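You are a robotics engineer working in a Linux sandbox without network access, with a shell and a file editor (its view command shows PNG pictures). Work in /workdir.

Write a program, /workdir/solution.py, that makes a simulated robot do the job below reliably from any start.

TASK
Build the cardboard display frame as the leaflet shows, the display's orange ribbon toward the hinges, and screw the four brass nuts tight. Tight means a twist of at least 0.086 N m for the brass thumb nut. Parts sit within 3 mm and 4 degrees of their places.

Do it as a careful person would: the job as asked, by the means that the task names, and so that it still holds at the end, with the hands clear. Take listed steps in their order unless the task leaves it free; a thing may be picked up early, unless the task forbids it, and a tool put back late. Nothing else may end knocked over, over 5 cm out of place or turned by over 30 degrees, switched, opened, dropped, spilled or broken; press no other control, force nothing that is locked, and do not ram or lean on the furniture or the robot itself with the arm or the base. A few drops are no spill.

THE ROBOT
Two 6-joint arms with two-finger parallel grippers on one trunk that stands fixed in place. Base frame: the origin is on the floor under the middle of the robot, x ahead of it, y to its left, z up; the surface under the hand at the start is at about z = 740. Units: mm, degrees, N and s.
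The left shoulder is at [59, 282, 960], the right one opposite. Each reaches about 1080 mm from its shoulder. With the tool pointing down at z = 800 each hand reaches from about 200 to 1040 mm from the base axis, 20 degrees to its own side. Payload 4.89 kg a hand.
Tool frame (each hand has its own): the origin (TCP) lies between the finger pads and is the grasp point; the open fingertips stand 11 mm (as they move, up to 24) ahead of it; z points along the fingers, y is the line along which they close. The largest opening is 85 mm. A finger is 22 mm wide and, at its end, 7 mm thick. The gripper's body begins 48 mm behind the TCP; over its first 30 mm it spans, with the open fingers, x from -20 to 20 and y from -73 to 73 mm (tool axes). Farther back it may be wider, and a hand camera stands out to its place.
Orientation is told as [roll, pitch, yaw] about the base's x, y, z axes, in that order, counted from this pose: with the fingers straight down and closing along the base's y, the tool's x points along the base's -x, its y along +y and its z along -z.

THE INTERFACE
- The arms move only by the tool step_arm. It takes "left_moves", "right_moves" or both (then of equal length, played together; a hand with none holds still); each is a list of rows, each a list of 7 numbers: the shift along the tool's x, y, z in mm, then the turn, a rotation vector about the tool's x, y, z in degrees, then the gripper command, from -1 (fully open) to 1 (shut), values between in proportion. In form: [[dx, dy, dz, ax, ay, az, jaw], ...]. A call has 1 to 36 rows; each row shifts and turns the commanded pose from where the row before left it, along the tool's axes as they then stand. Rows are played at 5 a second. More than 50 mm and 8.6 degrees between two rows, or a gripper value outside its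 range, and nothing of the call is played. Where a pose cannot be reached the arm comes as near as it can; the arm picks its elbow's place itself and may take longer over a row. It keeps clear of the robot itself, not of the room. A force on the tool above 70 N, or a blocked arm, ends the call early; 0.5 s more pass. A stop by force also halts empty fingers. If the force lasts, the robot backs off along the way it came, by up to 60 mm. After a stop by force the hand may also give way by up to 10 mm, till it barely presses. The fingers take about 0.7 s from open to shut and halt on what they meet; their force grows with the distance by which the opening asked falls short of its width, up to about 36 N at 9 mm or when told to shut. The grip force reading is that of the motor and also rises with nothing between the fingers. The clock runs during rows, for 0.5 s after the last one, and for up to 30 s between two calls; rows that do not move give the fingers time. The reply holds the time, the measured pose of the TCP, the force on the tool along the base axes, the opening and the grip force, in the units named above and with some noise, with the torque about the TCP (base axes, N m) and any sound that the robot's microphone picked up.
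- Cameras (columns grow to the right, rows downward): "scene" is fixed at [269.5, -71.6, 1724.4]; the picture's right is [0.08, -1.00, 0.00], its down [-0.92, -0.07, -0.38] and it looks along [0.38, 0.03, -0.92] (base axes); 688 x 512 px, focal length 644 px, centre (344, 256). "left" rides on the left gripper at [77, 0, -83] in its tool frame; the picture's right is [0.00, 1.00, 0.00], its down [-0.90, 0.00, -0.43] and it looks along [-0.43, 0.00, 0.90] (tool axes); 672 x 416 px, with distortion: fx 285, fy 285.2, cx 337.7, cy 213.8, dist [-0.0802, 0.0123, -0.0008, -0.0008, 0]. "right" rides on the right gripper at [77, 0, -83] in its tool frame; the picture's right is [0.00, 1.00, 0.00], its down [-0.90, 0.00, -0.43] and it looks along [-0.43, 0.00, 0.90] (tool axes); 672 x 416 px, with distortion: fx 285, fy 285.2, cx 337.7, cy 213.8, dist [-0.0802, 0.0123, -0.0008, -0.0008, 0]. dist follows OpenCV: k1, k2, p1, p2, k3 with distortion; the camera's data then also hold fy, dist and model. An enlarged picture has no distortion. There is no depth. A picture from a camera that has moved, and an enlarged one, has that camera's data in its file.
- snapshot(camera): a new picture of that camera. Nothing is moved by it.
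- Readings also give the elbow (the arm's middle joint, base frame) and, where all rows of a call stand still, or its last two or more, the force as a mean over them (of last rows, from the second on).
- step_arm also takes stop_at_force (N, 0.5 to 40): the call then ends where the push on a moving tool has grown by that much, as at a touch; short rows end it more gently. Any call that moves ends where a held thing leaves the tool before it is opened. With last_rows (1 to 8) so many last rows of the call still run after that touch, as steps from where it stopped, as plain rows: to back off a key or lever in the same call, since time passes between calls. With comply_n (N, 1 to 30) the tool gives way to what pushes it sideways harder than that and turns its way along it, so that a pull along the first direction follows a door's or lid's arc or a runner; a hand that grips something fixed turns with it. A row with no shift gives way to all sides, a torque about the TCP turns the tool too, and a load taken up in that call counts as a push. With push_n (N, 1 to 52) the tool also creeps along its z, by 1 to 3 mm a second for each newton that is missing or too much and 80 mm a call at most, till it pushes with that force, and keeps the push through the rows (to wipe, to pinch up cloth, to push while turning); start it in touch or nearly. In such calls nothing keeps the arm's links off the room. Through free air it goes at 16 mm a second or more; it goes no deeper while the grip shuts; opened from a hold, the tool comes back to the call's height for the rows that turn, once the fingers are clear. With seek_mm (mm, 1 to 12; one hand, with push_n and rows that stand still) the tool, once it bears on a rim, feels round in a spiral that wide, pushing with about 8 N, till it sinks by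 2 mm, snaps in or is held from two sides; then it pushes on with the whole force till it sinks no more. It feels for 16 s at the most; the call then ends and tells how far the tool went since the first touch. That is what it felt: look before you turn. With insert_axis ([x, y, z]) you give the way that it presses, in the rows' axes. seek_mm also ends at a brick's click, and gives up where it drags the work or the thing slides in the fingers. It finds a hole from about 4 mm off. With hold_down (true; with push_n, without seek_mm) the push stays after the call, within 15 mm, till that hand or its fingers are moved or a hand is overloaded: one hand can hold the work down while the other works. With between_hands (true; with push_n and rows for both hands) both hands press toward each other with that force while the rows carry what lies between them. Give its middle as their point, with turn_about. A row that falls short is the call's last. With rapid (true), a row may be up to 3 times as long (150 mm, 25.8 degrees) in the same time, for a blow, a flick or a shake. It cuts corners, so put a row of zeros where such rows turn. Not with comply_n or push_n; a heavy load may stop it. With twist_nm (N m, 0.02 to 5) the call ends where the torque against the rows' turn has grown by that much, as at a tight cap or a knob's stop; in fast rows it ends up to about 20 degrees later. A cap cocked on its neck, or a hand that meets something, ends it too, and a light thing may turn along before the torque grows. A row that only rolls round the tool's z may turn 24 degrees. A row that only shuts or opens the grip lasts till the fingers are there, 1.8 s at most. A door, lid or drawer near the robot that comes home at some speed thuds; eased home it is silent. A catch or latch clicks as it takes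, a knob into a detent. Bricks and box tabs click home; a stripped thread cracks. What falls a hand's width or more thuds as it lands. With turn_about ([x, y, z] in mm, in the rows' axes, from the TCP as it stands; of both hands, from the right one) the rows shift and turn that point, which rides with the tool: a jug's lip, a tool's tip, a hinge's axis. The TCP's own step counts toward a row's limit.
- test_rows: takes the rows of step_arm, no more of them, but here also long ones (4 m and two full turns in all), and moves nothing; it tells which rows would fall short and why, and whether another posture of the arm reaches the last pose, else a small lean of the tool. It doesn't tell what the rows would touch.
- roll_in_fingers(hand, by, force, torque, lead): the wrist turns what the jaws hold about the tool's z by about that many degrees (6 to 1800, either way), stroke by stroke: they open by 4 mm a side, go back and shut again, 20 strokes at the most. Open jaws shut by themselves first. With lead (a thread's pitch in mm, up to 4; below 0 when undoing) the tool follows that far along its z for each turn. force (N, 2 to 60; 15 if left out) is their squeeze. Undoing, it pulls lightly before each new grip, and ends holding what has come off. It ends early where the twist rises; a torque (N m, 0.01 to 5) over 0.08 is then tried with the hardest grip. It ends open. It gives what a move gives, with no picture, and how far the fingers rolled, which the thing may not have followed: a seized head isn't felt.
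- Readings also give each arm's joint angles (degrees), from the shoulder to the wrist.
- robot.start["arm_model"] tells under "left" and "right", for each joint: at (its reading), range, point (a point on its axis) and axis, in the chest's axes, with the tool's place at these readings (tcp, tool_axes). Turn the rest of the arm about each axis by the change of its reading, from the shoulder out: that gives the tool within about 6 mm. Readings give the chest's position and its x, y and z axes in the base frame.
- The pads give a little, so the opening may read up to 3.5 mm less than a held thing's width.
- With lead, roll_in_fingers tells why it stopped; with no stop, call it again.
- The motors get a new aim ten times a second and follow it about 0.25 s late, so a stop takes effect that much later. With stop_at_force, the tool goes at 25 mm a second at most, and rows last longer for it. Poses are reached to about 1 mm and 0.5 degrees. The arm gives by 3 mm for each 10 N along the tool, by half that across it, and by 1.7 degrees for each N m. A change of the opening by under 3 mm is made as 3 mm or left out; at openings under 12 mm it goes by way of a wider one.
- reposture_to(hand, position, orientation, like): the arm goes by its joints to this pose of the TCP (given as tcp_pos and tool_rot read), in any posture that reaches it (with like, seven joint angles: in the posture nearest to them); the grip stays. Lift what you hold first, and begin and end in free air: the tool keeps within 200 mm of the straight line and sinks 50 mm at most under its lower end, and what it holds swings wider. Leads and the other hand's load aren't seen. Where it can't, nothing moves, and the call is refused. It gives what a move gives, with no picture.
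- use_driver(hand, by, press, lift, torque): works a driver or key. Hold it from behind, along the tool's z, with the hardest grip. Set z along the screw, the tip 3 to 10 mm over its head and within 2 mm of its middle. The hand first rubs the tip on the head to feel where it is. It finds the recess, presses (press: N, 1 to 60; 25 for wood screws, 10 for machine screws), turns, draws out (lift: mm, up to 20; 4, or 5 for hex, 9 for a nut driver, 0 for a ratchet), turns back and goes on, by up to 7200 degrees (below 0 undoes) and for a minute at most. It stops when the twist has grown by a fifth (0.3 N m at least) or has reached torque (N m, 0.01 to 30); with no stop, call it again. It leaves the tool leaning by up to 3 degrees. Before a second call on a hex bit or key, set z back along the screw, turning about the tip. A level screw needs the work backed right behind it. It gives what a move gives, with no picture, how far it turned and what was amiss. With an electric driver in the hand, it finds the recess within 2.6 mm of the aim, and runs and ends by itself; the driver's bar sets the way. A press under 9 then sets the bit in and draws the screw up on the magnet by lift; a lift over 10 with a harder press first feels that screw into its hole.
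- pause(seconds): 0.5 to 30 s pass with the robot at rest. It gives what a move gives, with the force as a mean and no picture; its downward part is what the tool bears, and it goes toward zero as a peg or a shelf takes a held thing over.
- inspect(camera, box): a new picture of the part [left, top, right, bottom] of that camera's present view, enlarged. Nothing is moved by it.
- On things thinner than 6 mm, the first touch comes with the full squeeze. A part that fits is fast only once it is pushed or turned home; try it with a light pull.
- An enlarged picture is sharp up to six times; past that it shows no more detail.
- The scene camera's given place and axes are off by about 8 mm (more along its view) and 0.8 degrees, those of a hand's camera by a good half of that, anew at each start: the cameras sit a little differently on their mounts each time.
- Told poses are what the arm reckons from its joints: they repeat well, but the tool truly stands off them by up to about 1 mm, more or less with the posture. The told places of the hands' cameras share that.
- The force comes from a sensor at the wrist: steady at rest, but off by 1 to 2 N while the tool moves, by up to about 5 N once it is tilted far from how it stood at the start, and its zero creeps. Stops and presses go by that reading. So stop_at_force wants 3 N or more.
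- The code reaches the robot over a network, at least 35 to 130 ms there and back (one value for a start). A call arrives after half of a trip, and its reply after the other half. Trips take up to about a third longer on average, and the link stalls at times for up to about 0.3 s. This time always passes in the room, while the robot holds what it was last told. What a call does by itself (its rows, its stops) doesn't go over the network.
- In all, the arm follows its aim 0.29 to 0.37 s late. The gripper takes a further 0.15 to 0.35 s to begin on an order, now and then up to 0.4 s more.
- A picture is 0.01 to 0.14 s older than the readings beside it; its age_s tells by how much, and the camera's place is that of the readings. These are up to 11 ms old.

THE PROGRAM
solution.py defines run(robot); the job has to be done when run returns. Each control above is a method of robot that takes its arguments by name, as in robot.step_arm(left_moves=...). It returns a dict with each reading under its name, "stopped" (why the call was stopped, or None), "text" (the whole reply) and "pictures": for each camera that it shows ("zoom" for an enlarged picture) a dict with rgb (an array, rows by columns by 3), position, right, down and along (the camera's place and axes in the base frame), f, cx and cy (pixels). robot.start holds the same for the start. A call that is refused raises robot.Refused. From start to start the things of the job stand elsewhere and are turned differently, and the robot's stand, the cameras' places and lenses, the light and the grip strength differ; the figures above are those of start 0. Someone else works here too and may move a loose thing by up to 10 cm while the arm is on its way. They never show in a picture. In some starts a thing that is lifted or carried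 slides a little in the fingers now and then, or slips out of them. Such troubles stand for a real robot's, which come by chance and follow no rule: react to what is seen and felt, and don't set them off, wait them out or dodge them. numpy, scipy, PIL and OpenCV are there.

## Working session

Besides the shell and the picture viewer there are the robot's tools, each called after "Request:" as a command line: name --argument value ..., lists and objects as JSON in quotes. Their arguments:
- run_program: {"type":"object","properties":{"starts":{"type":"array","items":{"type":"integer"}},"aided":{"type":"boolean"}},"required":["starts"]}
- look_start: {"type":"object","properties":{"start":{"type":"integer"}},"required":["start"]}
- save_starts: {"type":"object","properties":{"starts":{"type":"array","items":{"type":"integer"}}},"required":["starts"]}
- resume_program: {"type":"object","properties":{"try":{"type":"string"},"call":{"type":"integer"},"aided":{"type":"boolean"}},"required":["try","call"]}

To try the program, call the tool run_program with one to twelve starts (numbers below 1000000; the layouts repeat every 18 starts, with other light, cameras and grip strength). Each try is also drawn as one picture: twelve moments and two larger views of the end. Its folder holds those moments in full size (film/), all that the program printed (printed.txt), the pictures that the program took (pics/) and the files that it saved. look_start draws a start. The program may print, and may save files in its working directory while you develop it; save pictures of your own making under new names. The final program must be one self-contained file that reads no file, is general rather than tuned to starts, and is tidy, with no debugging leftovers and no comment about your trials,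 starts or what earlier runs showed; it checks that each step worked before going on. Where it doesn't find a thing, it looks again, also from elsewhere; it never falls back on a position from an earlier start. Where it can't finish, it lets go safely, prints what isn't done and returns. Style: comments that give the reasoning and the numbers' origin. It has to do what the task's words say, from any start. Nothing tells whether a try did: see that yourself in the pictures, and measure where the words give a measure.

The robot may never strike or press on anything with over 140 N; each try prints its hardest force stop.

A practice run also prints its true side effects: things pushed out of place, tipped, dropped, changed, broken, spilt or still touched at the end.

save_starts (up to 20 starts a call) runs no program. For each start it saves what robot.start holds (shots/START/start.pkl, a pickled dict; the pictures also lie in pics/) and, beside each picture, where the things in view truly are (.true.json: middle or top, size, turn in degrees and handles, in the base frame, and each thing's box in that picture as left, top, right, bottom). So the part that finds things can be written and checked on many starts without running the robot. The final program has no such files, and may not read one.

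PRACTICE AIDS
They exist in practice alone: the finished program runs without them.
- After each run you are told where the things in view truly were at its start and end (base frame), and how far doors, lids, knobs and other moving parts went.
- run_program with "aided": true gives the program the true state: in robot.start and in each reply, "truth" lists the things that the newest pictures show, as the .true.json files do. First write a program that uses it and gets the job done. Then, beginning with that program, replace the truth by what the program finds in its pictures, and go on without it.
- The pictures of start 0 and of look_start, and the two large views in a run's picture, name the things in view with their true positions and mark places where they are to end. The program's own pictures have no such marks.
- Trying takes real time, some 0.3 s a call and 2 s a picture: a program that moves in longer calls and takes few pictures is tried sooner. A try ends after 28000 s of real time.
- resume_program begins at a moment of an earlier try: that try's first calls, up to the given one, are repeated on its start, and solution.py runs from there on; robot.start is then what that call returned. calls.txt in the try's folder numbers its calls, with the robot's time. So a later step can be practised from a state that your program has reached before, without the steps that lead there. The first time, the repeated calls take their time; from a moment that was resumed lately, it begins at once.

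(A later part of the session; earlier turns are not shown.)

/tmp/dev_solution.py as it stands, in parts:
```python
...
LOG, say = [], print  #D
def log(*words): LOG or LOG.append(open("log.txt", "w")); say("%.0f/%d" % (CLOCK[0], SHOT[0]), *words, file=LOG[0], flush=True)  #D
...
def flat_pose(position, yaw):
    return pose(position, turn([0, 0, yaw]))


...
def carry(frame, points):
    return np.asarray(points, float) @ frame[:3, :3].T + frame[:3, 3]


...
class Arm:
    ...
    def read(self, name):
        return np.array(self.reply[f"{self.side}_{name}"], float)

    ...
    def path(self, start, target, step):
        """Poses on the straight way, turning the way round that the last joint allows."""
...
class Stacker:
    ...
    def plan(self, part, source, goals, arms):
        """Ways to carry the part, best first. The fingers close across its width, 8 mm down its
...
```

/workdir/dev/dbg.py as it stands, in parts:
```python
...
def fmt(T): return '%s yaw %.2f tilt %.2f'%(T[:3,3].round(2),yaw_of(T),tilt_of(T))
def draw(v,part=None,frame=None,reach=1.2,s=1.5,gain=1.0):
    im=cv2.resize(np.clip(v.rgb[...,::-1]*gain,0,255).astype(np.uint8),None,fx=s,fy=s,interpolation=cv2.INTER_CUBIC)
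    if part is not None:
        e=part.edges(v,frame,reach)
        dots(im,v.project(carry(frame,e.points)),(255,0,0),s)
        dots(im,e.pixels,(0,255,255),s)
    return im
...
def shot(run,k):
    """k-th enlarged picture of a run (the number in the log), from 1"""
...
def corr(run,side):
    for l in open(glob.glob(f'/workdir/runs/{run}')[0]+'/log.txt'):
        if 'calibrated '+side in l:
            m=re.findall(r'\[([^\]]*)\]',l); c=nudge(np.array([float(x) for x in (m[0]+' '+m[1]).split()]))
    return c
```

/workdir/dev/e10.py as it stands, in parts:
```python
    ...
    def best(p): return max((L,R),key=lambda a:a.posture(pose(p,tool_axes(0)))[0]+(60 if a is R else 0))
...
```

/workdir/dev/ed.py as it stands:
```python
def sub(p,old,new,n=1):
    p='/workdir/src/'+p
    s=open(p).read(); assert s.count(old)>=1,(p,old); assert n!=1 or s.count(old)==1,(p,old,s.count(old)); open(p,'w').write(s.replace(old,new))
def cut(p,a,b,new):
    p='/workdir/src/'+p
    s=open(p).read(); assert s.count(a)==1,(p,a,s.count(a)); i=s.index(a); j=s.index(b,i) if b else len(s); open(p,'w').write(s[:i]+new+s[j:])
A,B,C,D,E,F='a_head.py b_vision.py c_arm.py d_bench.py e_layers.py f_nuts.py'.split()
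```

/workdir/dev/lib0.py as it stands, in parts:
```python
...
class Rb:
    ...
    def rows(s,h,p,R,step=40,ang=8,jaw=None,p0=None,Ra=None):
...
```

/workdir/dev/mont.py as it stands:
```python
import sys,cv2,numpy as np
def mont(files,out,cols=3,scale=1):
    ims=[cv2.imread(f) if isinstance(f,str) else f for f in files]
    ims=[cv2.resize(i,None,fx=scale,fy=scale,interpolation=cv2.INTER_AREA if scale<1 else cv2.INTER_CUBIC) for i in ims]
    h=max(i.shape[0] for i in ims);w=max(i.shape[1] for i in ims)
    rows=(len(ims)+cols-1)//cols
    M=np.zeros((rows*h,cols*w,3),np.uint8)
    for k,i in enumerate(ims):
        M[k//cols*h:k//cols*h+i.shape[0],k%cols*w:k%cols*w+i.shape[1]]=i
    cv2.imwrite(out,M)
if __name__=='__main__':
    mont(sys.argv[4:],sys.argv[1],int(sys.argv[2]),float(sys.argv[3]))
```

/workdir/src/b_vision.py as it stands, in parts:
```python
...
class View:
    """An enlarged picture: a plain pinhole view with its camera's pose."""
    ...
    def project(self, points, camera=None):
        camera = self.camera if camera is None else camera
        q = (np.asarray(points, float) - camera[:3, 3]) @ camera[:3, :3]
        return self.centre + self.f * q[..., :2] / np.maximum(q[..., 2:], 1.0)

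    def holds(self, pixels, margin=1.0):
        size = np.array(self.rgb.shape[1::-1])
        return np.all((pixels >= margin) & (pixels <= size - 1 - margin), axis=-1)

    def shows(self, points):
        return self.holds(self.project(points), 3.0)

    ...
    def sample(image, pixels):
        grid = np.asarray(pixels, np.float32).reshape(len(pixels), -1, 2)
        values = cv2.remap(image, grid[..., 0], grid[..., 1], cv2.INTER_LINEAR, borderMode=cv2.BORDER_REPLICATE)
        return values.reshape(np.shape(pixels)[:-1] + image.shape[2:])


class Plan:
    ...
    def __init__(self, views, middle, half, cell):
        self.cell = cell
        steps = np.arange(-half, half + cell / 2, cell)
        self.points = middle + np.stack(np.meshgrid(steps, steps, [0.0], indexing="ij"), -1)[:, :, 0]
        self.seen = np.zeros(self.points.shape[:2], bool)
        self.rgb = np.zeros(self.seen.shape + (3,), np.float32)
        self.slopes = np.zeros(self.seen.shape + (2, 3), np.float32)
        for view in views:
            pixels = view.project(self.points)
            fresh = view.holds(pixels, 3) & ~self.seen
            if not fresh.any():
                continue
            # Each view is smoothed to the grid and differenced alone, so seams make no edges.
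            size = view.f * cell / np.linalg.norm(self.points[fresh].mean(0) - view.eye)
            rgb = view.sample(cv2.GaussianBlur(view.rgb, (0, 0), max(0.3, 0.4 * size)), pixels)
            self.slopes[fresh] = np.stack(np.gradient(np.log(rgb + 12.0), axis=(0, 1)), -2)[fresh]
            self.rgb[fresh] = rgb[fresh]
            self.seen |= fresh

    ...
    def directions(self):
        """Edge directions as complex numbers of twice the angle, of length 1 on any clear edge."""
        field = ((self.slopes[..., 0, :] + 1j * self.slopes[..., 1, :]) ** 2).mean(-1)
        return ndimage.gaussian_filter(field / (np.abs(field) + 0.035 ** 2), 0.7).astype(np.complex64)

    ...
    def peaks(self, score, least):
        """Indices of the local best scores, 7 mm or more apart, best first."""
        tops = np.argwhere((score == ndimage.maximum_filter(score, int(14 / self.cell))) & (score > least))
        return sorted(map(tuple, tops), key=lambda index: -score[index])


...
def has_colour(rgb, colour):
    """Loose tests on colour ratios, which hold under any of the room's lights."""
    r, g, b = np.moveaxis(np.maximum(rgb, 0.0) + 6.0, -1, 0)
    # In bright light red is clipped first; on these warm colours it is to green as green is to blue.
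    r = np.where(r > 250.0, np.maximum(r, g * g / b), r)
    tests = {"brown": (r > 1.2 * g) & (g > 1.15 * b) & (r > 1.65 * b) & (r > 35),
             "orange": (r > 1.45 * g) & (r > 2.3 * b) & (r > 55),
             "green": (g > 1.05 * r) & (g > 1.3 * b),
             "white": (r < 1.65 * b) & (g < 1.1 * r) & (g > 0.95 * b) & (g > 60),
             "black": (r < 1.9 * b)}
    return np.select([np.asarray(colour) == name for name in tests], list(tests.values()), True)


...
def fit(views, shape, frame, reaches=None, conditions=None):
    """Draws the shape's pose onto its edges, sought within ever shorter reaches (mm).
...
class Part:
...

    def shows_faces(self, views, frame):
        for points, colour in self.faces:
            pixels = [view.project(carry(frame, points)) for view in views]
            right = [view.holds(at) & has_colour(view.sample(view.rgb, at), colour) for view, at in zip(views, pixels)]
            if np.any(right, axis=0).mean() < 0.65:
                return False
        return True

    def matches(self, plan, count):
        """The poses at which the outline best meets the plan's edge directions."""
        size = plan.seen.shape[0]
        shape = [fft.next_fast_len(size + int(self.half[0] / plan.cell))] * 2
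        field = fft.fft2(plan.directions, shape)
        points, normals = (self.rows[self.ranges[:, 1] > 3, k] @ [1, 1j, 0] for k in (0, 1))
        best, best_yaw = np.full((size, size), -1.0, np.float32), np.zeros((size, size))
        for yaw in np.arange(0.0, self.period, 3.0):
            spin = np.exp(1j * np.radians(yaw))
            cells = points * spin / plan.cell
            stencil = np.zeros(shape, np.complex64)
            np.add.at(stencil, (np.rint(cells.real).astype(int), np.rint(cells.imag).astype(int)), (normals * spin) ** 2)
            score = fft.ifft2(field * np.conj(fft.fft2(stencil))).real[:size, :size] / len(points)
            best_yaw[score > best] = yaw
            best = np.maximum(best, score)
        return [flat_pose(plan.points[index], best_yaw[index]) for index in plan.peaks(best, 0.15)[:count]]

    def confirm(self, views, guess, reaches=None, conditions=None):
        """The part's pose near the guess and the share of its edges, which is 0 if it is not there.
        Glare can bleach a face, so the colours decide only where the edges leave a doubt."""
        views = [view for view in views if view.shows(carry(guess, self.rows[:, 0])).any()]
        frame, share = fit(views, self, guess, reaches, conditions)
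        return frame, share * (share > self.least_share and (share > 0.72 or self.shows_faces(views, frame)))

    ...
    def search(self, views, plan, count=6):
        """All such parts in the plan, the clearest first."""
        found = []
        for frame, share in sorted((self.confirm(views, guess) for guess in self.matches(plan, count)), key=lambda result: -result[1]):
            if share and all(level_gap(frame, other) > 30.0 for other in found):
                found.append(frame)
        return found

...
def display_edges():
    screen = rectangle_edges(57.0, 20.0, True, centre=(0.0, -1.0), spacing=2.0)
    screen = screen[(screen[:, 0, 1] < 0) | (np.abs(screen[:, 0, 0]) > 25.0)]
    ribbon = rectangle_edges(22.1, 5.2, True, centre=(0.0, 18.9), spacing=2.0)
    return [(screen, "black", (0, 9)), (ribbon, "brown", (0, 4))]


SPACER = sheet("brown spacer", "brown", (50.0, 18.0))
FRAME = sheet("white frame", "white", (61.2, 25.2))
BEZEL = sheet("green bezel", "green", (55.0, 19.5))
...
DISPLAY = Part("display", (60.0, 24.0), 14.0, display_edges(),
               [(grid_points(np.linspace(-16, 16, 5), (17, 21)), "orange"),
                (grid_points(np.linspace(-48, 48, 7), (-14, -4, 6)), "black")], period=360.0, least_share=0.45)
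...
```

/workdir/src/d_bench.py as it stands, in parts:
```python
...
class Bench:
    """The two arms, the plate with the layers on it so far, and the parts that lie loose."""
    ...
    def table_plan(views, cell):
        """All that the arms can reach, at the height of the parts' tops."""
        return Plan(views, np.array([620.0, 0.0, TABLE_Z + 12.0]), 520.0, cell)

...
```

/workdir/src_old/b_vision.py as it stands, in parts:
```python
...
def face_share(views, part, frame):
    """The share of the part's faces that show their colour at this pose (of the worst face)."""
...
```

```bash
cd /workdir && cat > /tmp/t4.py <<'E'
exec(open('/workdir/dev/dbg.py').read())
run='032_start207';c=corr(run,'left')
ims=[draw(View(shot(run,k),c),s=1.3) for k in (69,70,71,72,84,85)]
mont(ims,'view/a.png',2)
E
python /tmp/t4.py; grep -h "check display" runs/0[23]*/log.txt | sed 's/.*display//' | cut -c1-110 | tail -32
```

```text
 [[0.11, 0.82, -0.13], [0.16, 0.82, -0.2], [0.11, 0.7, -0.15], [0.16, 0.7, -0.22]] True
 [[-0.73, -1.12, -0.64], [-0.73, -1.12, -0.68], [-0.73, -1.1, -0.27], [-0.73, -1.1, -0.32]] False
 [[0.18, 0.48, -0.17], [0.29, 0.48, -0.22], [0.18, 0.19, -0.16], [0.29, 0.19, -0.22]] True
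 [[0.06, -0.14, -0.87], [0.0, -0.14, -0.97], [0.06, -0.01, -0.5], [0.0, -0.01, -0.6]] True
 [[0.31, -0.39, -0.26], [0.14, -0.39, -0.15], [0.31, 0.02, -0.5], [0.14, 0.02, -0.4]] True
 [[-0.04, 0.2, -0.67], [-0.11, 0.2, -0.64], [-0.04, 0.37, -0.57], [-0.11, 0.37, -0.53]] True
 [[0.15, 0.07, -0.05], [0.29, 0.07, -0.14], [0.15, -0.29, -0.36], [0.29, -0.29, -0.45]] True
 [[-0.28, 0.38, -0.21], [-0.26, 0.38, -0.21], [-0.28, 0.33, -0.33], [-0.26, 0.33, -0.32]] True
 [[0.38, 0.18, -0.32], [0.59, 0.18, -0.37], [0.37, -0.35, -0.41], [0.59, -0.35, -0.45]] True
 [[-0.05, -0.29, -0.96], [-0.06, -0.29, -0.73], [-0.05, -0.26, -0.67], [-0.06, -0.26, -0.43]] True
 [[0.42, 0.64, -1.25], [0.43, 0.64, -1.19], [0.42, 0.61, -1.12], [0.43, 0.61, -1.05]] True
 [[0.13, 0.18, -0.24], [-0.08, 0.18, -0.25], [0.13, 0.69, -0.22], [-0.08, 0.69, -0.23]] True
 [[-0.08, 0.22, -0.12], [-0.15, 0.22, -0.11], [-0.08, 0.39, -0.29], [-0.15, 0.39, -0.28]] True
 [[0.79, 0.0, -1.18], [0.92, 0.0, -1.19], [0.79, -0.32, -0.93], [0.92, -0.32, -0.95]] True
 [[0.62, 0.12, -1.16], [0.7, 0.12, -1.23], [0.62, -0.08, -0.92], [0.7, -0.08, -0.99]] True
 [[-0.22, 0.3, -0.31], [-0.41, 0.3, -0.33], [-0.22, 0.79, -0.33], [-0.41, 0.79, -0.35]] True
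 [[0.09, 0.29, -0.24], [0.27, 0.29, -0.23], [0.09, -0.16, -0.31], [0.27, -0.16, -0.29]] True
 [[0.08, 0.05, -0.3], [0.03, 0.05, -0.41], [0.08, 0.16, -0.3], [0.03, 0.16, -0.41]] True
 [[0.45, 0.28, -0.89], [0.33, 0.28, -0.83], [0.45, 0.57, -0.53], [0.33, 0.57, -0.47]] True
 [[0.28, 0.26, -0.53], [0.4, 0.26, -0.63], [0.28, -0.04, -0.49], [0.4, -0.04, -0.59]] True
 [[-0.04, -0.12, -0.56], [-0.21, -0.12, -0.48], [-0.04, 0.31, -0.49], [-0.21, 0.31, -0.41]] True
 [[0.23, -0.23, -0.33], [0.21, -0.23, -0.26], [0.23, -0.18, -0.37], [0.21, -0.18, -0.3]] True
 [[0.43, 0.02, -0.84], [0.3, 0.02, -0.84], [0.43, 0.32, -0.66], [0.3, 0.32, -0.66]] True
 [[0.42, -0.46, -0.65], [0.38, -0.46, -0.74], [0.42, -0.34, -0.52], [0.38, -0.34, -0.61]] True
 [[-0.23, 0.14, -0.81], [-0.05, 0.14, -0.82], [-0.23, -0.3, -0.57], [-0.05, -0.3, -0.57]] True
 [[-0.01, 0.31, -0.02], [0.07, 0.31, -0.1], [-0.01, 0.1, -0.34], [0.07, 0.1, -0.43]] True
 [[0.05, 0.34, -0.84], [0.3, 0.34, -0.84], [0.04, -0.29, -0.56], [0.3, -0.29, -0.56]] True
 [[-0.42, -0.4, -0.46], [-0.5, -0.4, -0.38], [-0.42, -0.2, -0.34], [-0.5, -0.2, -0.26]] True
 [[0.2, -0.02, -0.54], [0.1, -0.02, -0.65], [0.2, 0.23, -0.52], [0.1, 0.23, -0.64]] True
 [[-0.32, 0.07, -0.73], [-0.16, 0.07, -0.78], [-0.32, -0.32, -0.38], [-0.16, -0.32, -0.44]] True
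 [[-0.28, -0.22, -0.56], [-0.13, -0.22, -0.62], [-0.28, -0.6, -0.3], [-0.13, -0.6, -0.36]] True
```

View /workdir/view/a.png

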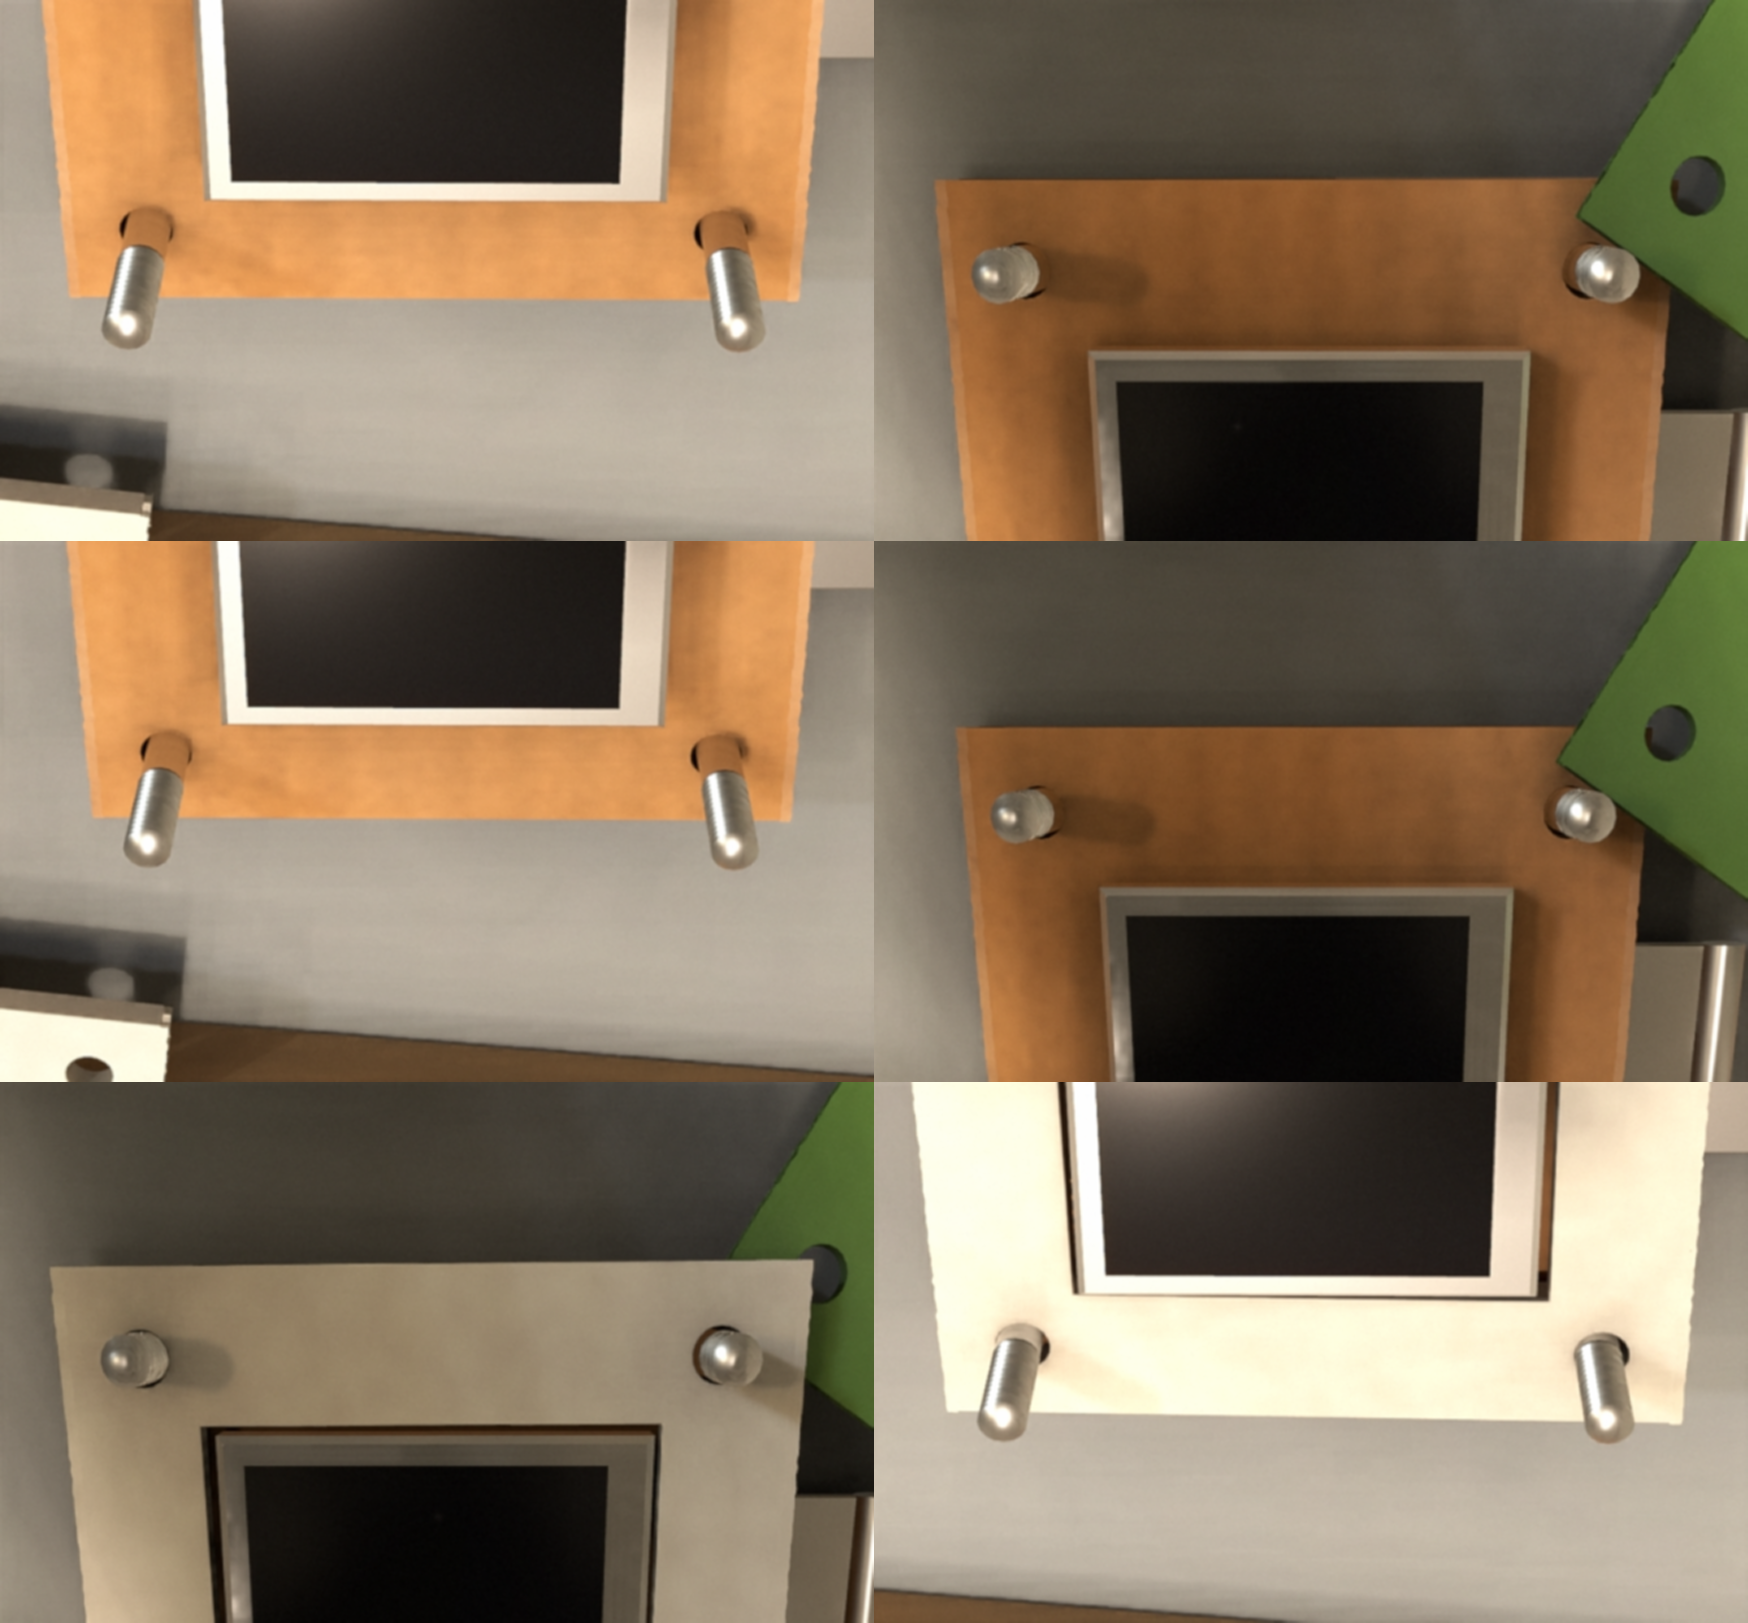

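```bash
cd /workdir && grep -v "joint\|outline\|follow share" runs/032_start207/log.txt | sed -n '1,28p' | cut -c1-260; cat > /tmp/t4.py <<'E'
exec(open('/workdir/dev/dbg.py').read())
run='032_start207';c=corr(run,'left')
ims=[draw(View(shot(run,k),c),s=0.9) for k in (26,40,55,58,59,60,61,68,73)]
mont(ims,'view/a.png',3)
E
python /tmp/t4.py
```

```text
5/9 overview plate [683.6  135.02 762.46] yaw -38.24 tilt 0.33
5/9 survey {'brown spacer': [array([847.,  48.]), array([451., 183.])], 'display': [array([769., 243.])], 'white frame': [array([772., -32.])], 'green bezel': []}
43/17 calibrated left brown spacer 8 [ 2.62 -1.18  7.2 ] [ 0.02 -0.14 -0.03] [457.07 162.72 755.1 ] yaw 136.51 tilt 0.12 [(202, 0.11), (201, 0.04), (180, 0.04), (180, 0.12), (188, 0.09), (202, 0.11), (200, 0.07), (195, 0.15)]
78/24 calibrated right white frame 7 [ 0.08 -2.45 -0.1 ] [0.19 0.16 0.09] [779.78 -43.39 755.61] yaw 135.39 tilt 0.07 [(227, 0.2), (228, 0.15), (209, 0.12), (203, 0.24), (220, 0.18), (220, 0.11), (228, 0.06)]
86/27 plate left [687.87 131.29 745.36] yaw -36.47 tilt 0.00 share 0.79
90/28 sighted brown spacer [854.18  37.79 753.8 ] yaw 136.50 tilt 0.49
93/29    over left [854.28  37.76 754.62] yaw 136.50 tilt 0.15 grasp [-0.    0.    5.73] yaw -0.00 tilt 180.00
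102/30    held [0.86 0.05 5.54] yaw -0.08 tilt 179.87 w 78.1 17.2 sharp-rough [0. 0. 0.] [0. 0. 0.]
106/31    near studs [-0.31 -0.76  0.  ] share 0.76
108/34    held [0.88 0.02 5.56] yaw -0.10 tilt 179.82 w 78.1 16.9 sharp-rough [-0.01 -0.    0.09] [ 0.04 -0.04  0.03]
114/34    hover [[-0.13, 0.54], [0.17, 0.53], [-0.13, -0.06], [0.17, -0.07]]
116/34    lowered: touched False short 0.2 entered 20.4 [[-0.71, 0.42], [-0.55, 0.42], [-0.71, 0.09], [-0.55, 0.09]]
122/39 plate left [687.48 130.35 746.14] yaw -36.60 tilt 0.01 share 0.67
122/39 check brown spacer [[0.18, -0.35, 0.41], [0.32, -0.35, 0.22], [0.18, -0.64, -0.09], [0.32, -0.64, -0.28]] True
125/42 plate left [687.54 130.39 746.26] yaw -36.63 tilt 0.01 share 0.68
129/43 sighted brown spacer [456.87 162.75 754.69] yaw 136.65 tilt 0.23
132/44    over left [457.07 162.64 755.06] yaw 136.49 tilt 0.14 grasp [-0.    0.    5.73] yaw -0.00 tilt 180.00
141/45    held [-0.27  0.04  5.76] yaw 0.05 tilt 179.44 w 78.1 16.9 sharp-rough [0. 0. 0.] [0. 0. 0.]
146/46    near studs [-0.27 -0.06  0.  ] share 1.00
148/49    held [-0.23  0.01  5.74] yaw 0.06 tilt 179.54 w 78.1 16.6 sharp-rough [0.04 0.02 0.05] [ 0.02  0.01 -0.  ]
154/49    hover [[-0.49, 0.64], [-0.03, 0.64], [-0.49, -0.26], [-0.04, -0.26]]
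156/49    lowered: touched False short -0.1 entered 17.1 [[-0.83, 0.77], [-0.37, 0.76], [-0.83, -0.14], [-0.38, -0.14]]
162/54 plate left [687.09 129.97 746.28] yaw -36.88 tilt 0.01 share 0.70
162/54 check brown spacer [[0.19, -0.23, 0.19], [0.36, -0.23, -0.06], [0.19, -0.56, -0.0], [0.35, -0.56, -0.25]] True
164/57 plate left [687.07 129.95 746.22] yaw -36.86 tilt 0.01 share 0.72
168/58 sighted display [771.75 224.3  753.26] yaw -38.67 tilt 1.27
170/59    over left [771.79 224.1  753.16] yaw -38.65 tilt 0.66 grasp [ 0.   0.  14.5] yaw 180.00 tilt 180.00
181/60    held [-0.67  0.06 15.19] yaw -179.85 tilt 178.93 w 48.1 16.9 sharp-rough [0. 0. 0.] [0. 0. 0.]
```

View /workdir/view/a.png

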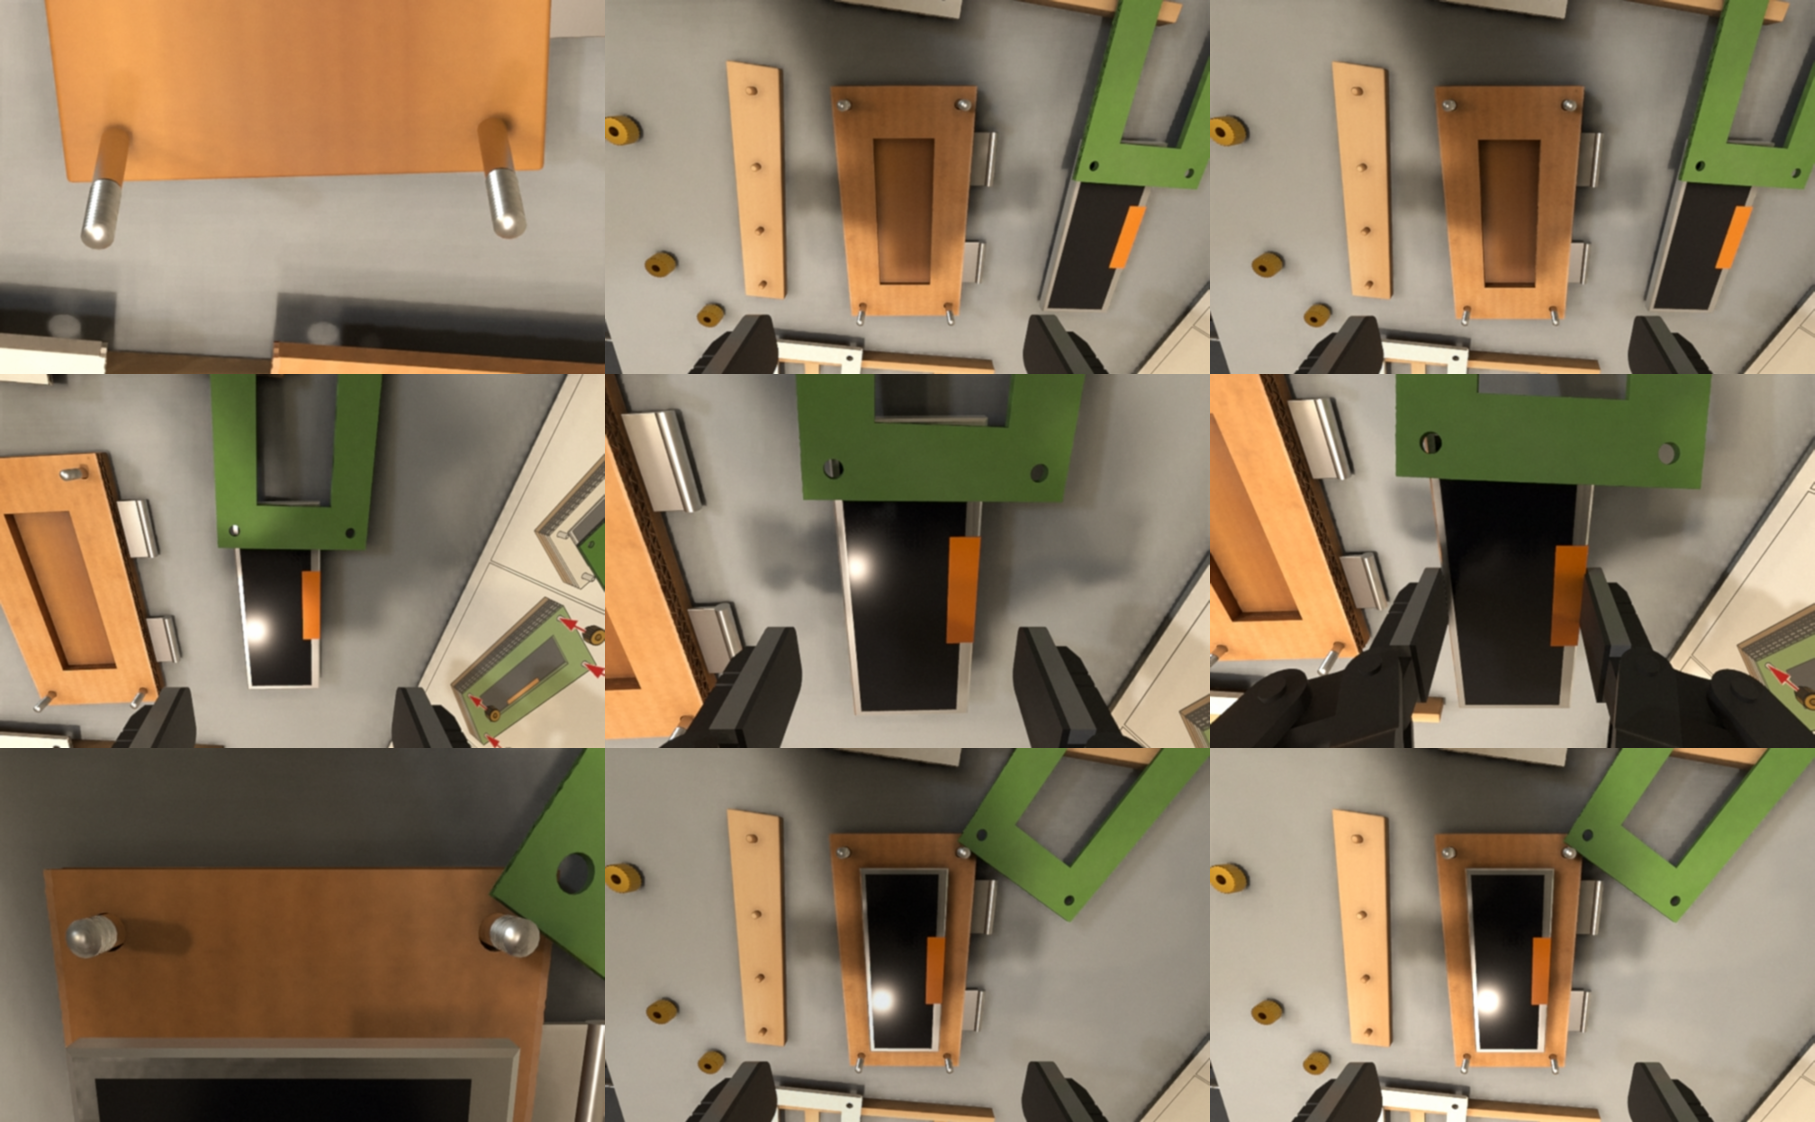

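```bash
cd /workdir && cat > /tmp/t4.py <<'E'
exec(open('/workdir/dev/dbg.py').read())
run='032_start207'
vs=[View(shot(run,k)) for k in range(1,10)]
P=Bench.table_plan(vs,2.0)
im=np.clip(P.rgb[::-1,::-1,::-1],0,255).astype(np.uint8)
cv2.imwrite('view/a.png',cv2.resize(im,None,fx=2,fy=2))
for part in (BEZEL,FRAME):
  for g in part.matches(P,8):
    vv=[v for v in vs if v.shows(carry(g,part.rows[:,0])).any()]
    f,s=fit(vv,part,g); say(part.name,g[:2,3],round(s,2),part.shows_faces(vv,f))
E
python /tmp/t4.py
```

```text
green bezel [850.  52.] 0.0 False
green bezel [446. 198.] 0.0 False
green bezel [530. 272.] 0.0 False
green bezel [774. -28.] 0.0 False
green bezel [458. 186.] 0.0 False
green bezel [540. 262.] 0.0 False
green bezel [518. 284.] 0.0 False
green bezel [682. 146.] 0.0 False
white frame [772. -26.] 1.0 True
white frame [530. 272.] 0.55 True
white frame [540. 262.] 0.4 True
white frame [780. -36.] 0.42 True
white frame [758. -12.] 0.41 True
white frame [528. 252.] 0.32 True
white frame [688. 322.] 0.06 False
white frame [682. 146.] 0.17 False
```

View /workdir/view/a.png

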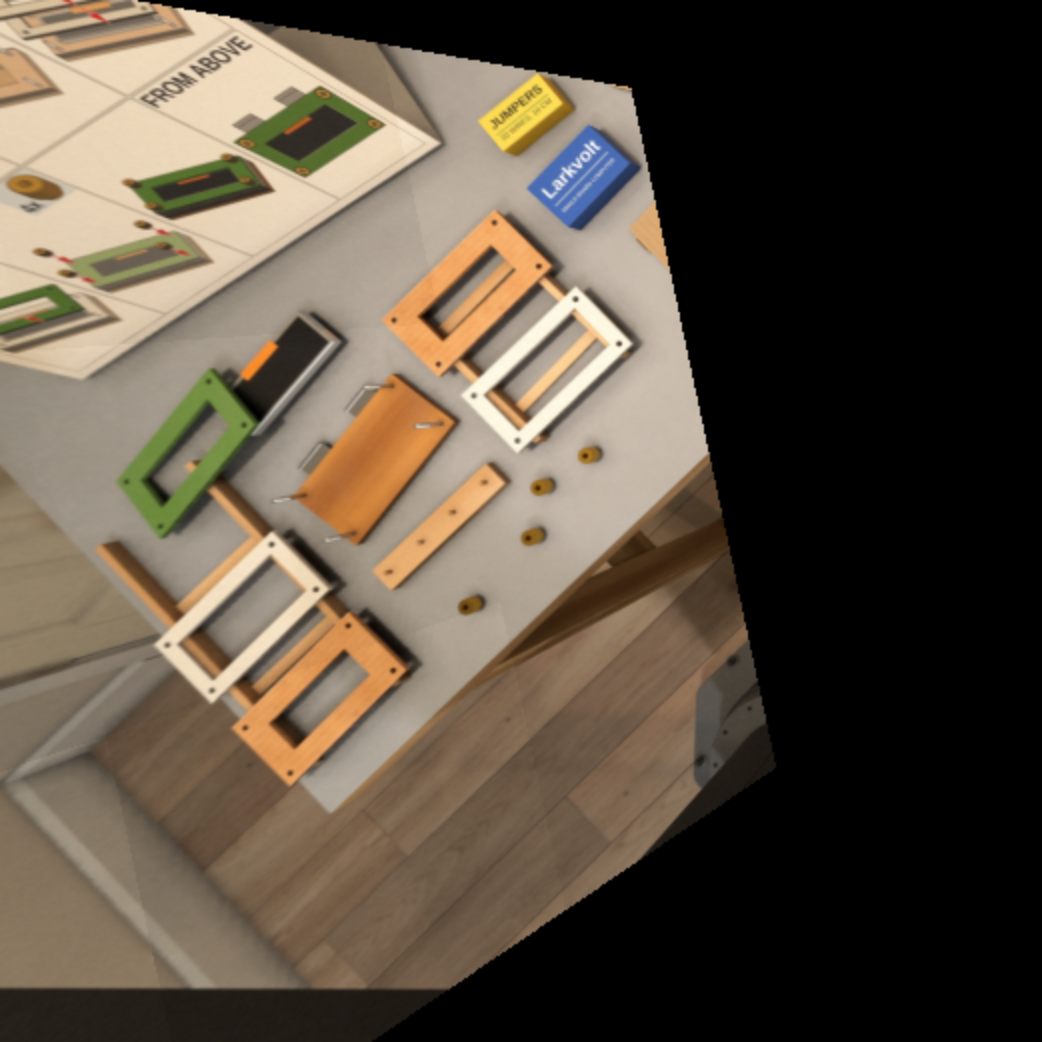

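```bash
cd /workdir && cat > /tmp/t5.py <<'E'
exec(open('/workdir/dev/dbg.py').read())
t=time.time()
for d in sorted(glob.glob('runs/03[0-9]_*'))+sorted(glob.glob('runs/026_*')):
    run=os.path.basename(d)
    vs=[View(shot(run,k)) for k in range(1,10)]
    P=Bench.table_plan(vs,2.0)
    n=[len(p.search(vs,P,8)) for p in (SPACER,DISPLAY,FRAME,BEZEL)]
    say(run,n if n!=[2,1,2,1] else 'ok',end='; ')
say(time.time()-t)
E
python /tmp/t5.py; cat > /tmp/e.py <<'E'
exec(open('/workdir/dev/ed.py').read())
sub(B,'''        self.cell = cell
        steps''','''        self.views, self.cell = views, cell
        steps''')
cut(B,'    def shows_faces(','    def matches(','''    def face_share(self, views, frame):
        """How much of its least fitting face shows the right colour."""
        shares = [1.0]
        for points, colour in self.faces:
            pixels = [view.project(carry(frame, points)) for view in views]
            right = [view.holds(at) & has_colour(view.sample(view.rgb, at), colour) for view, at in zip(views, pixels)]
            shares.append(np.any(right, axis=0).mean())
        return min(shares)

    def shows_green(self, view, frame):
        """Whether the bezel's green shows just inside the part's edges, as when it lies on them."""
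        pixels = view.project(carry(frame, self.rows[:, 0] + 2.0 * self.rows[:, 1]))
        return (view.holds(pixels) & has_colour(view.sample(view.rgb, pixels), "green")).sum() >= 3

''')
sub(B,'''        """The poses at which the outline best meets the plan's edge directions."""''',
'''        """The poses at which the outline best meets the plan's edge directions. All sheets have the
        same outline, so the faces' colours have a say in the order."""''')
sub(B,'''        return [flat_pose(plan.points[index], best_yaw[index]) for index in plan.peaks(best, 0.15)[:count]]
''','''        found = [(best[index], flat_pose(plan.points[index], best_yaw[index])) for index in plan.peaks(best, 0.15)[:5 * count]]
        found.sort(key=lambda match: -match[0] * (0.5 + self.face_share(plan.views, match[1])))
        return [frame for _, frame in found[:count]]
''')
sub(B,'self.shows_faces(views, frame))','self.face_share(views, frame) > 0.65)')
E
python /tmp/e.py; python /tmp/t5.py
```

```text
030_start1 ok; 030_start106 ok; 030_start117 ok; 030_start130 ok; 030_start133 ok; 030_start14 ok; 031_start1 ok; 031_start10 ok; 031_start102 ok; 031_start103 ok; 031_start107 ok; 031_start6 ok; 032_start199 ok; 032_start203 ok; 032_start207 [2, 1, 1, 0]; 032_start208 ok; 032_start210 ok; 032_start211 ok; 032_start214 ok; 032_start215 ok; 026_start0 ok; 026_start1 ok; 026_start11 [2, 0, 2, 1]; 026_start3 ok; 026_start5 ok; 026_start8 ok; 85.17599081993103
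030_start1 ok; 030_start106 ok; 030_start117 ok; 030_start130 [2, 2, 2, 1]; 030_start133 ok; 030_start14 [2, 2, 2, 1]; 031_start1 ok; 031_start10 [2, 2, 2, 1]; 031_start102 ok; 031_start103 ok; 031_start107 ok; 031_start6 ok; 032_start199 ok; 032_start203 ok; 032_start207 [2, 1, 1, 1]; 032_start208 ok; 032_start210 ok; 032_start211 ok; 032_start214 ok; 032_start215 ok; 026_start0 ok; 026_start1 ok; 026_start11 [2, 0, 2, 1]; 026_start3 [2, 2, 2, 1]; 026_start5 ok; 026_start8 ok; 80.31909394264221
```

```bash
cd /workdir && cat > /tmp/t6.py <<'E'
exec(open('/workdir/dev/dbg.py').read())
for run in ('030_start130','030_start14','031_start10','026_start3','026_start11','032_start207'):
    vs=[View(shot(run,k)) for k in range(1,10)]
    P=Bench.table_plan(vs,2.0)
    for part in ((DISPLAY,) if run!='032_start207' else (FRAME,)):
      for g in part.matches(P,8):
        vv=[v for v in vs if v.shows(carry(g,part.rows[:,0])).any()]
        f,s=fit(vv,part,g)
        if s>0.35: say(run,part.name,g[:2,3],fmt(f),round(s,2),round(part.face_share(vv,f),2))
E
python /tmp/t6.py
```

```text
030_start130 display [722.  26.] [721.84  23.09 756.99] yaw -53.56 tilt 0.61 1.0 1.0
030_start130 display [754.  50.] [752.3   49.45 756.29] yaw 131.43 tilt 15.68 0.43 0.9
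030_start130 display [414.  14.] [413.92  14.86 751.45] yaw 133.44 tilt 1.79 0.46 0.86
030_start130 display [812. 300.] [813.2  298.5  752.47] yaw -64.36 tilt 7.95 0.44 0.43
030_start14 display [732.  56.] [732.33  56.26 753.44] yaw 114.32 tilt 0.56 1.0 1.0
030_start14 display [426.  14.] [426.68  13.62 753.12] yaw -43.61 tilt 0.65 0.54 0.86
030_start14 display [ 810. -134.] [ 809.72 -134.07  750.  ] yaw 129.97 tilt 9.37 0.48 0.57
030_start14 display [ 736. -204.] [ 736.18 -203.79  750.47] yaw 130.35 tilt 7.06 0.56 0.0
031_start10 display [808. 106.] [807.8  104.52 756.11] yaw -42.22 tilt 0.10 0.87 1.0
031_start10 display [532.  92.] [530.18  92.53 749.5 ] yaw 137.63 tilt 13.14 0.5 0.86
031_start10 display [886. -82.] [884.45 -82.24 751.11] yaw 127.04 tilt 12.08 0.5 0.57
031_start10 display [894. -92.] [895.   -90.77 749.58] yaw 127.87 tilt 22.91 0.47 0.33
026_start3 display [806.  96.] [807.11  97.59 747.5 ] yaw -43.53 tilt 0.73 1.0 1.0
026_start3 display [524.  74.] [523.78  73.54 749.48] yaw 136.05 tilt 12.02 0.46 0.86
026_start3 display [534.  64.] [533.95  63.78 749.3 ] yaw 136.67 tilt 12.38 0.56 0.86
026_start3 display [902. -74.] [896.96 -69.96 749.7 ] yaw 130.31 tilt 15.87 0.48 0.57
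026_start3 display [1088. -144.] [1061.37 -165.6   754.27] yaw -43.90 tilt 4.95 0.38 0.8
026_start3 display [1094.  270.] [1093.02  269.56  751.97] yaw -57.96 tilt 14.08 0.56 0.29
026_start3 display [1098.  256.] [1096.74  259.54  752.03] yaw -58.78 tilt 13.18 0.58 0.29
026_start11 display [432. 144.] [431.55 144.43 750.77] yaw -45.37 tilt 1.06 0.4 0.86
026_start11 display [422. 154.] [423.19 152.91 750.3 ] yaw -45.37 tilt 1.49 0.4 0.86
026_start11 display [834.   4.] [830.38   7.59 748.9 ] yaw -45.92 tilt 14.06 0.43 0.5
026_start11 display [842.  -4.] [845.98  -7.86 748.62] yaw -47.55 tilt 16.40 0.51 0.5
026_start11 display [734. 170.] [729.92 170.08 761.92] yaw -43.71 tilt 1.93 0.62 0.4
032_start207 white frame [772. -26.] [771.65 -32.12 759.2 ] yaw 134.56 tilt 1.72 1.0 1.0
032_start207 white frame [530. 272.] [530.53 269.44 754.86] yaw 132.67 tilt 2.68 0.55 0.86
032_start207 white frame [540. 262.] [541.22 263.58 749.15] yaw 133.43 tilt 2.64 0.4 0.73
032_start207 white frame [780. -36.] [779.67 -27.97 744.  ] yaw 131.70 tilt 3.80 0.42 0.86
032_start207 white frame [758. -12.] [757.41   0.38 737.99] yaw 134.67 tilt 3.56 0.41 1.0
032_start207 white frame [780. -14.] [782.41 -21.87 759.46] yaw 134.55 tilt 1.66 0.48 0.86
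```

```bash
cd /workdir && cat > /tmp/e.py <<'E'
exec(open('/workdir/dev/ed.py').read())
sub(B,'''             "black": (r < 1.9 * b)}''','''             "grey": (r < 1.9 * b),
             "black": (r < 1.9 * b) & (g < 75)}''')
sub(B,'''    return [(screen, "black", (0, 9)), (ribbon''','''    # Glare turns the black screen to any grey.
    return [(screen, "grey", (0, 9)), (ribbon''')
sub(B,'''sorted((self.confirm(views, guess) for guess in self.matches(plan, count)), key=lambda result: -result[1]):''',
'''sorted(results, key=lambda result: -result[1]):''')
sub(B,'''        found = []
        for frame, share in sorted(results''','''        results, found = [self.confirm(views, guess, (8.0, 6.0) + self.reaches) for guess in self.matches(plan, count)], []
        for frame, share in sorted(results''')
E
python /tmp/e.py; python /tmp/t5.py
cat > /tmp/t7.py <<'E'
exec(open('/workdir/dev/dbg.py').read())
P={p.name:p for p in (SPACER,FRAME,BEZEL,DISPLAY)}
for d in sorted(glob.glob('runs/03[0-9]_*'))+sorted(glob.glob('runs/026_*')):
    run=os.path.basename(d);L=open(d+'/log.txt').read().split('\n');out=[];level=0
    for i,l in enumerate(L):
        m=re.match(r'(\d+)/(\d+) sighted (.*) \[([^\]]*)\] yaw (\S+) tilt',l)
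        if m:
            part=P[m[3]];side=[re.search(r'over (\w+)',x)[1] for x in L[i:] if '   over ' in x][:1]
            if not side: continue
            v=View(shot(run,int(m[2])),corr(run,side[0]))
            f,s=fit([v],part,flat_pose(np.array(m[4].split(),float),float(m[5])),(8.,6.)+part.reaches)
            px=v.project(carry(f,part.rows[:,0]+2*part.rows[:,1]));n=(v.holds(px)&has_colour(v.sample(v.rgb,px),'green')).sum()
            if part is DISPLAY: out.append('D%d/%.2f'%(n,part.face_share([v],f)))
            elif part is not BEZEL and n: out.append('%s%d'%(part.name[0],n))
    say(run[:3],run[9:],*out[:6],end='; ')
E
python /tmp/t7.py
```

```text
030_start1 ok; 030_start106 ok; 030_start117 ok; 030_start130 ok; 030_start133 ok; 030_start14 ok; 031_start1 ok; 031_start10 ok; 031_start102 ok; 031_start103 [2, 2, 2, 1]; 031_start107 ok; 031_start6 ok; 032_start199 ok; 032_start203 ok; 032_start207 [2, 1, 1, 1]; 032_start208 ok; 032_start210 ok; 032_start211 ok; 032_start214 ok; 032_start215 ok; 026_start0 ok; 026_start1 ok; 026_start11 [2, 0, 2, 1]; 026_start3 ok; 026_start5 ok; 026_start8 ok; 94.3398494720459
030 1; 030 106 D0/0.90; 030 117 D0/0.95; 030 130 D0/0.81 D0/0.71; 030 133 D0/1.00; 030 14 D0/1.00; 031 1 D0/0.20 D0/0.86; 031 10 D0/0.86; 031 102 D0/0.76; 031 103 D0/0.67; 031 107 D0/1.00; 031 6 D0/1.00; 032 199 D0/1.00; 032 203 D0/1.00; 032 207 D40/0.67; 032 208 D0/1.00; 032 210 D0/1.00; 032 211 D0/0.86; 032 214 D0/1.00; 032 215 D0/0.43; 026 0 D0/0.90; 026 1; 026 11 D0/0.95; 026 3 D0/0.81; 026 5 D0/0.95; 026 8 D0/0.48; 
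```

```bash
cd /workdir && cat > /tmp/t6.py <<'E'
exec(open('/workdir/dev/dbg.py').read())
for run in ('031_start103',):
    vs=[View(shot(run,k)) for k in range(1,10)]
    P=Bench.table_plan(vs,2.0)
    for g in DISPLAY.matches(P,8):
        vv=[v for v in vs if v.shows(carry(g,DISPLAY.rows[:,0])).any()]
        f,s=fit(vv,DISPLAY,g,(8.,6.)+DISPLAY.reaches)
        if s>0.35: say(run,g[:2,3],fmt(f),round(s,2),round(DISPLAY.face_share(vv,f),2))
ims=[]
for d in sorted(glob.glob('runs/03[0-9]_*'))+sorted(glob.glob('runs/026_*')):
    run=os.path.basename(d);L=open(d+'/log.txt').read().split('\n')
    for i,l in enumerate(L):
        m=re.match(r'(\d+)/(\d+) sighted display \[([^\]]*)\] yaw (\S+) tilt',l)
        if m:
            side=[re.search(r'over (\w+)',x)[1] for x in L[i:] if '   over ' in x][:1]
            v=View(shot(run,int(m[2])),corr(run,side[0]))
            f,s=fit([v],DISPLAY,flat_pose(np.array(m[3].split(),float),float(m[4])),(8.,6.)+DISPLAY.reaches)
            fs=DISPLAY.face_share([v],f)
            if fs<0.8 or s<0.8: say(run,m[2],'share %.2f face %.2f'%(s,fs)); ims.append(draw(v,DISPLAY,f,s=0.7))
mont(ims[:9],'view/a.png',3)
E
python /tmp/t6.py
```

```text
031_start103 [720.  92.] [720.41  94.   748.63] yaw -51.21 tilt 0.67 1.0 1.0
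031_start103 [546. 144.] [549.4  135.42 771.99] yaw -48.66 tilt 9.99 0.44 0.0
031_start103 [478.  82.] [480.98  77.46 757.68] yaw 133.01 tilt 6.42 0.43 0.0
031_start103 [514. 116.] [513.02 117.73 752.52] yaw 129.93 tilt 13.50 0.53 0.0
031_start103 [ 746. -178.] [ 749.33 -180.19  746.12] yaw 141.12 tilt 14.04 0.6 0.0
031_start103 [592. 190.] [593.74 200.03 724.02] yaw -50.59 tilt 10.39 0.76 0.0
031_start103 [ 772. -144.] [ 767.95 -144.26  765.29] yaw -39.48 tilt 13.29 0.55 0.0
031_start103 [986.  -6.] [991.01  -5.51 738.7 ] yaw -41.80 tilt 20.27 0.42 0.0
030_start130 80 share 0.99 face 0.71
031_start1 59 share 0.79 face 0.20
031_start102 63 share 0.89 face 0.76
031_start103 59 share 0.90 face 0.67
032_start207 58 share 0.75 face 0.67
032_start215 64 share 0.93 face 0.43
026_start8 59 share 0.90 face 0.48
```

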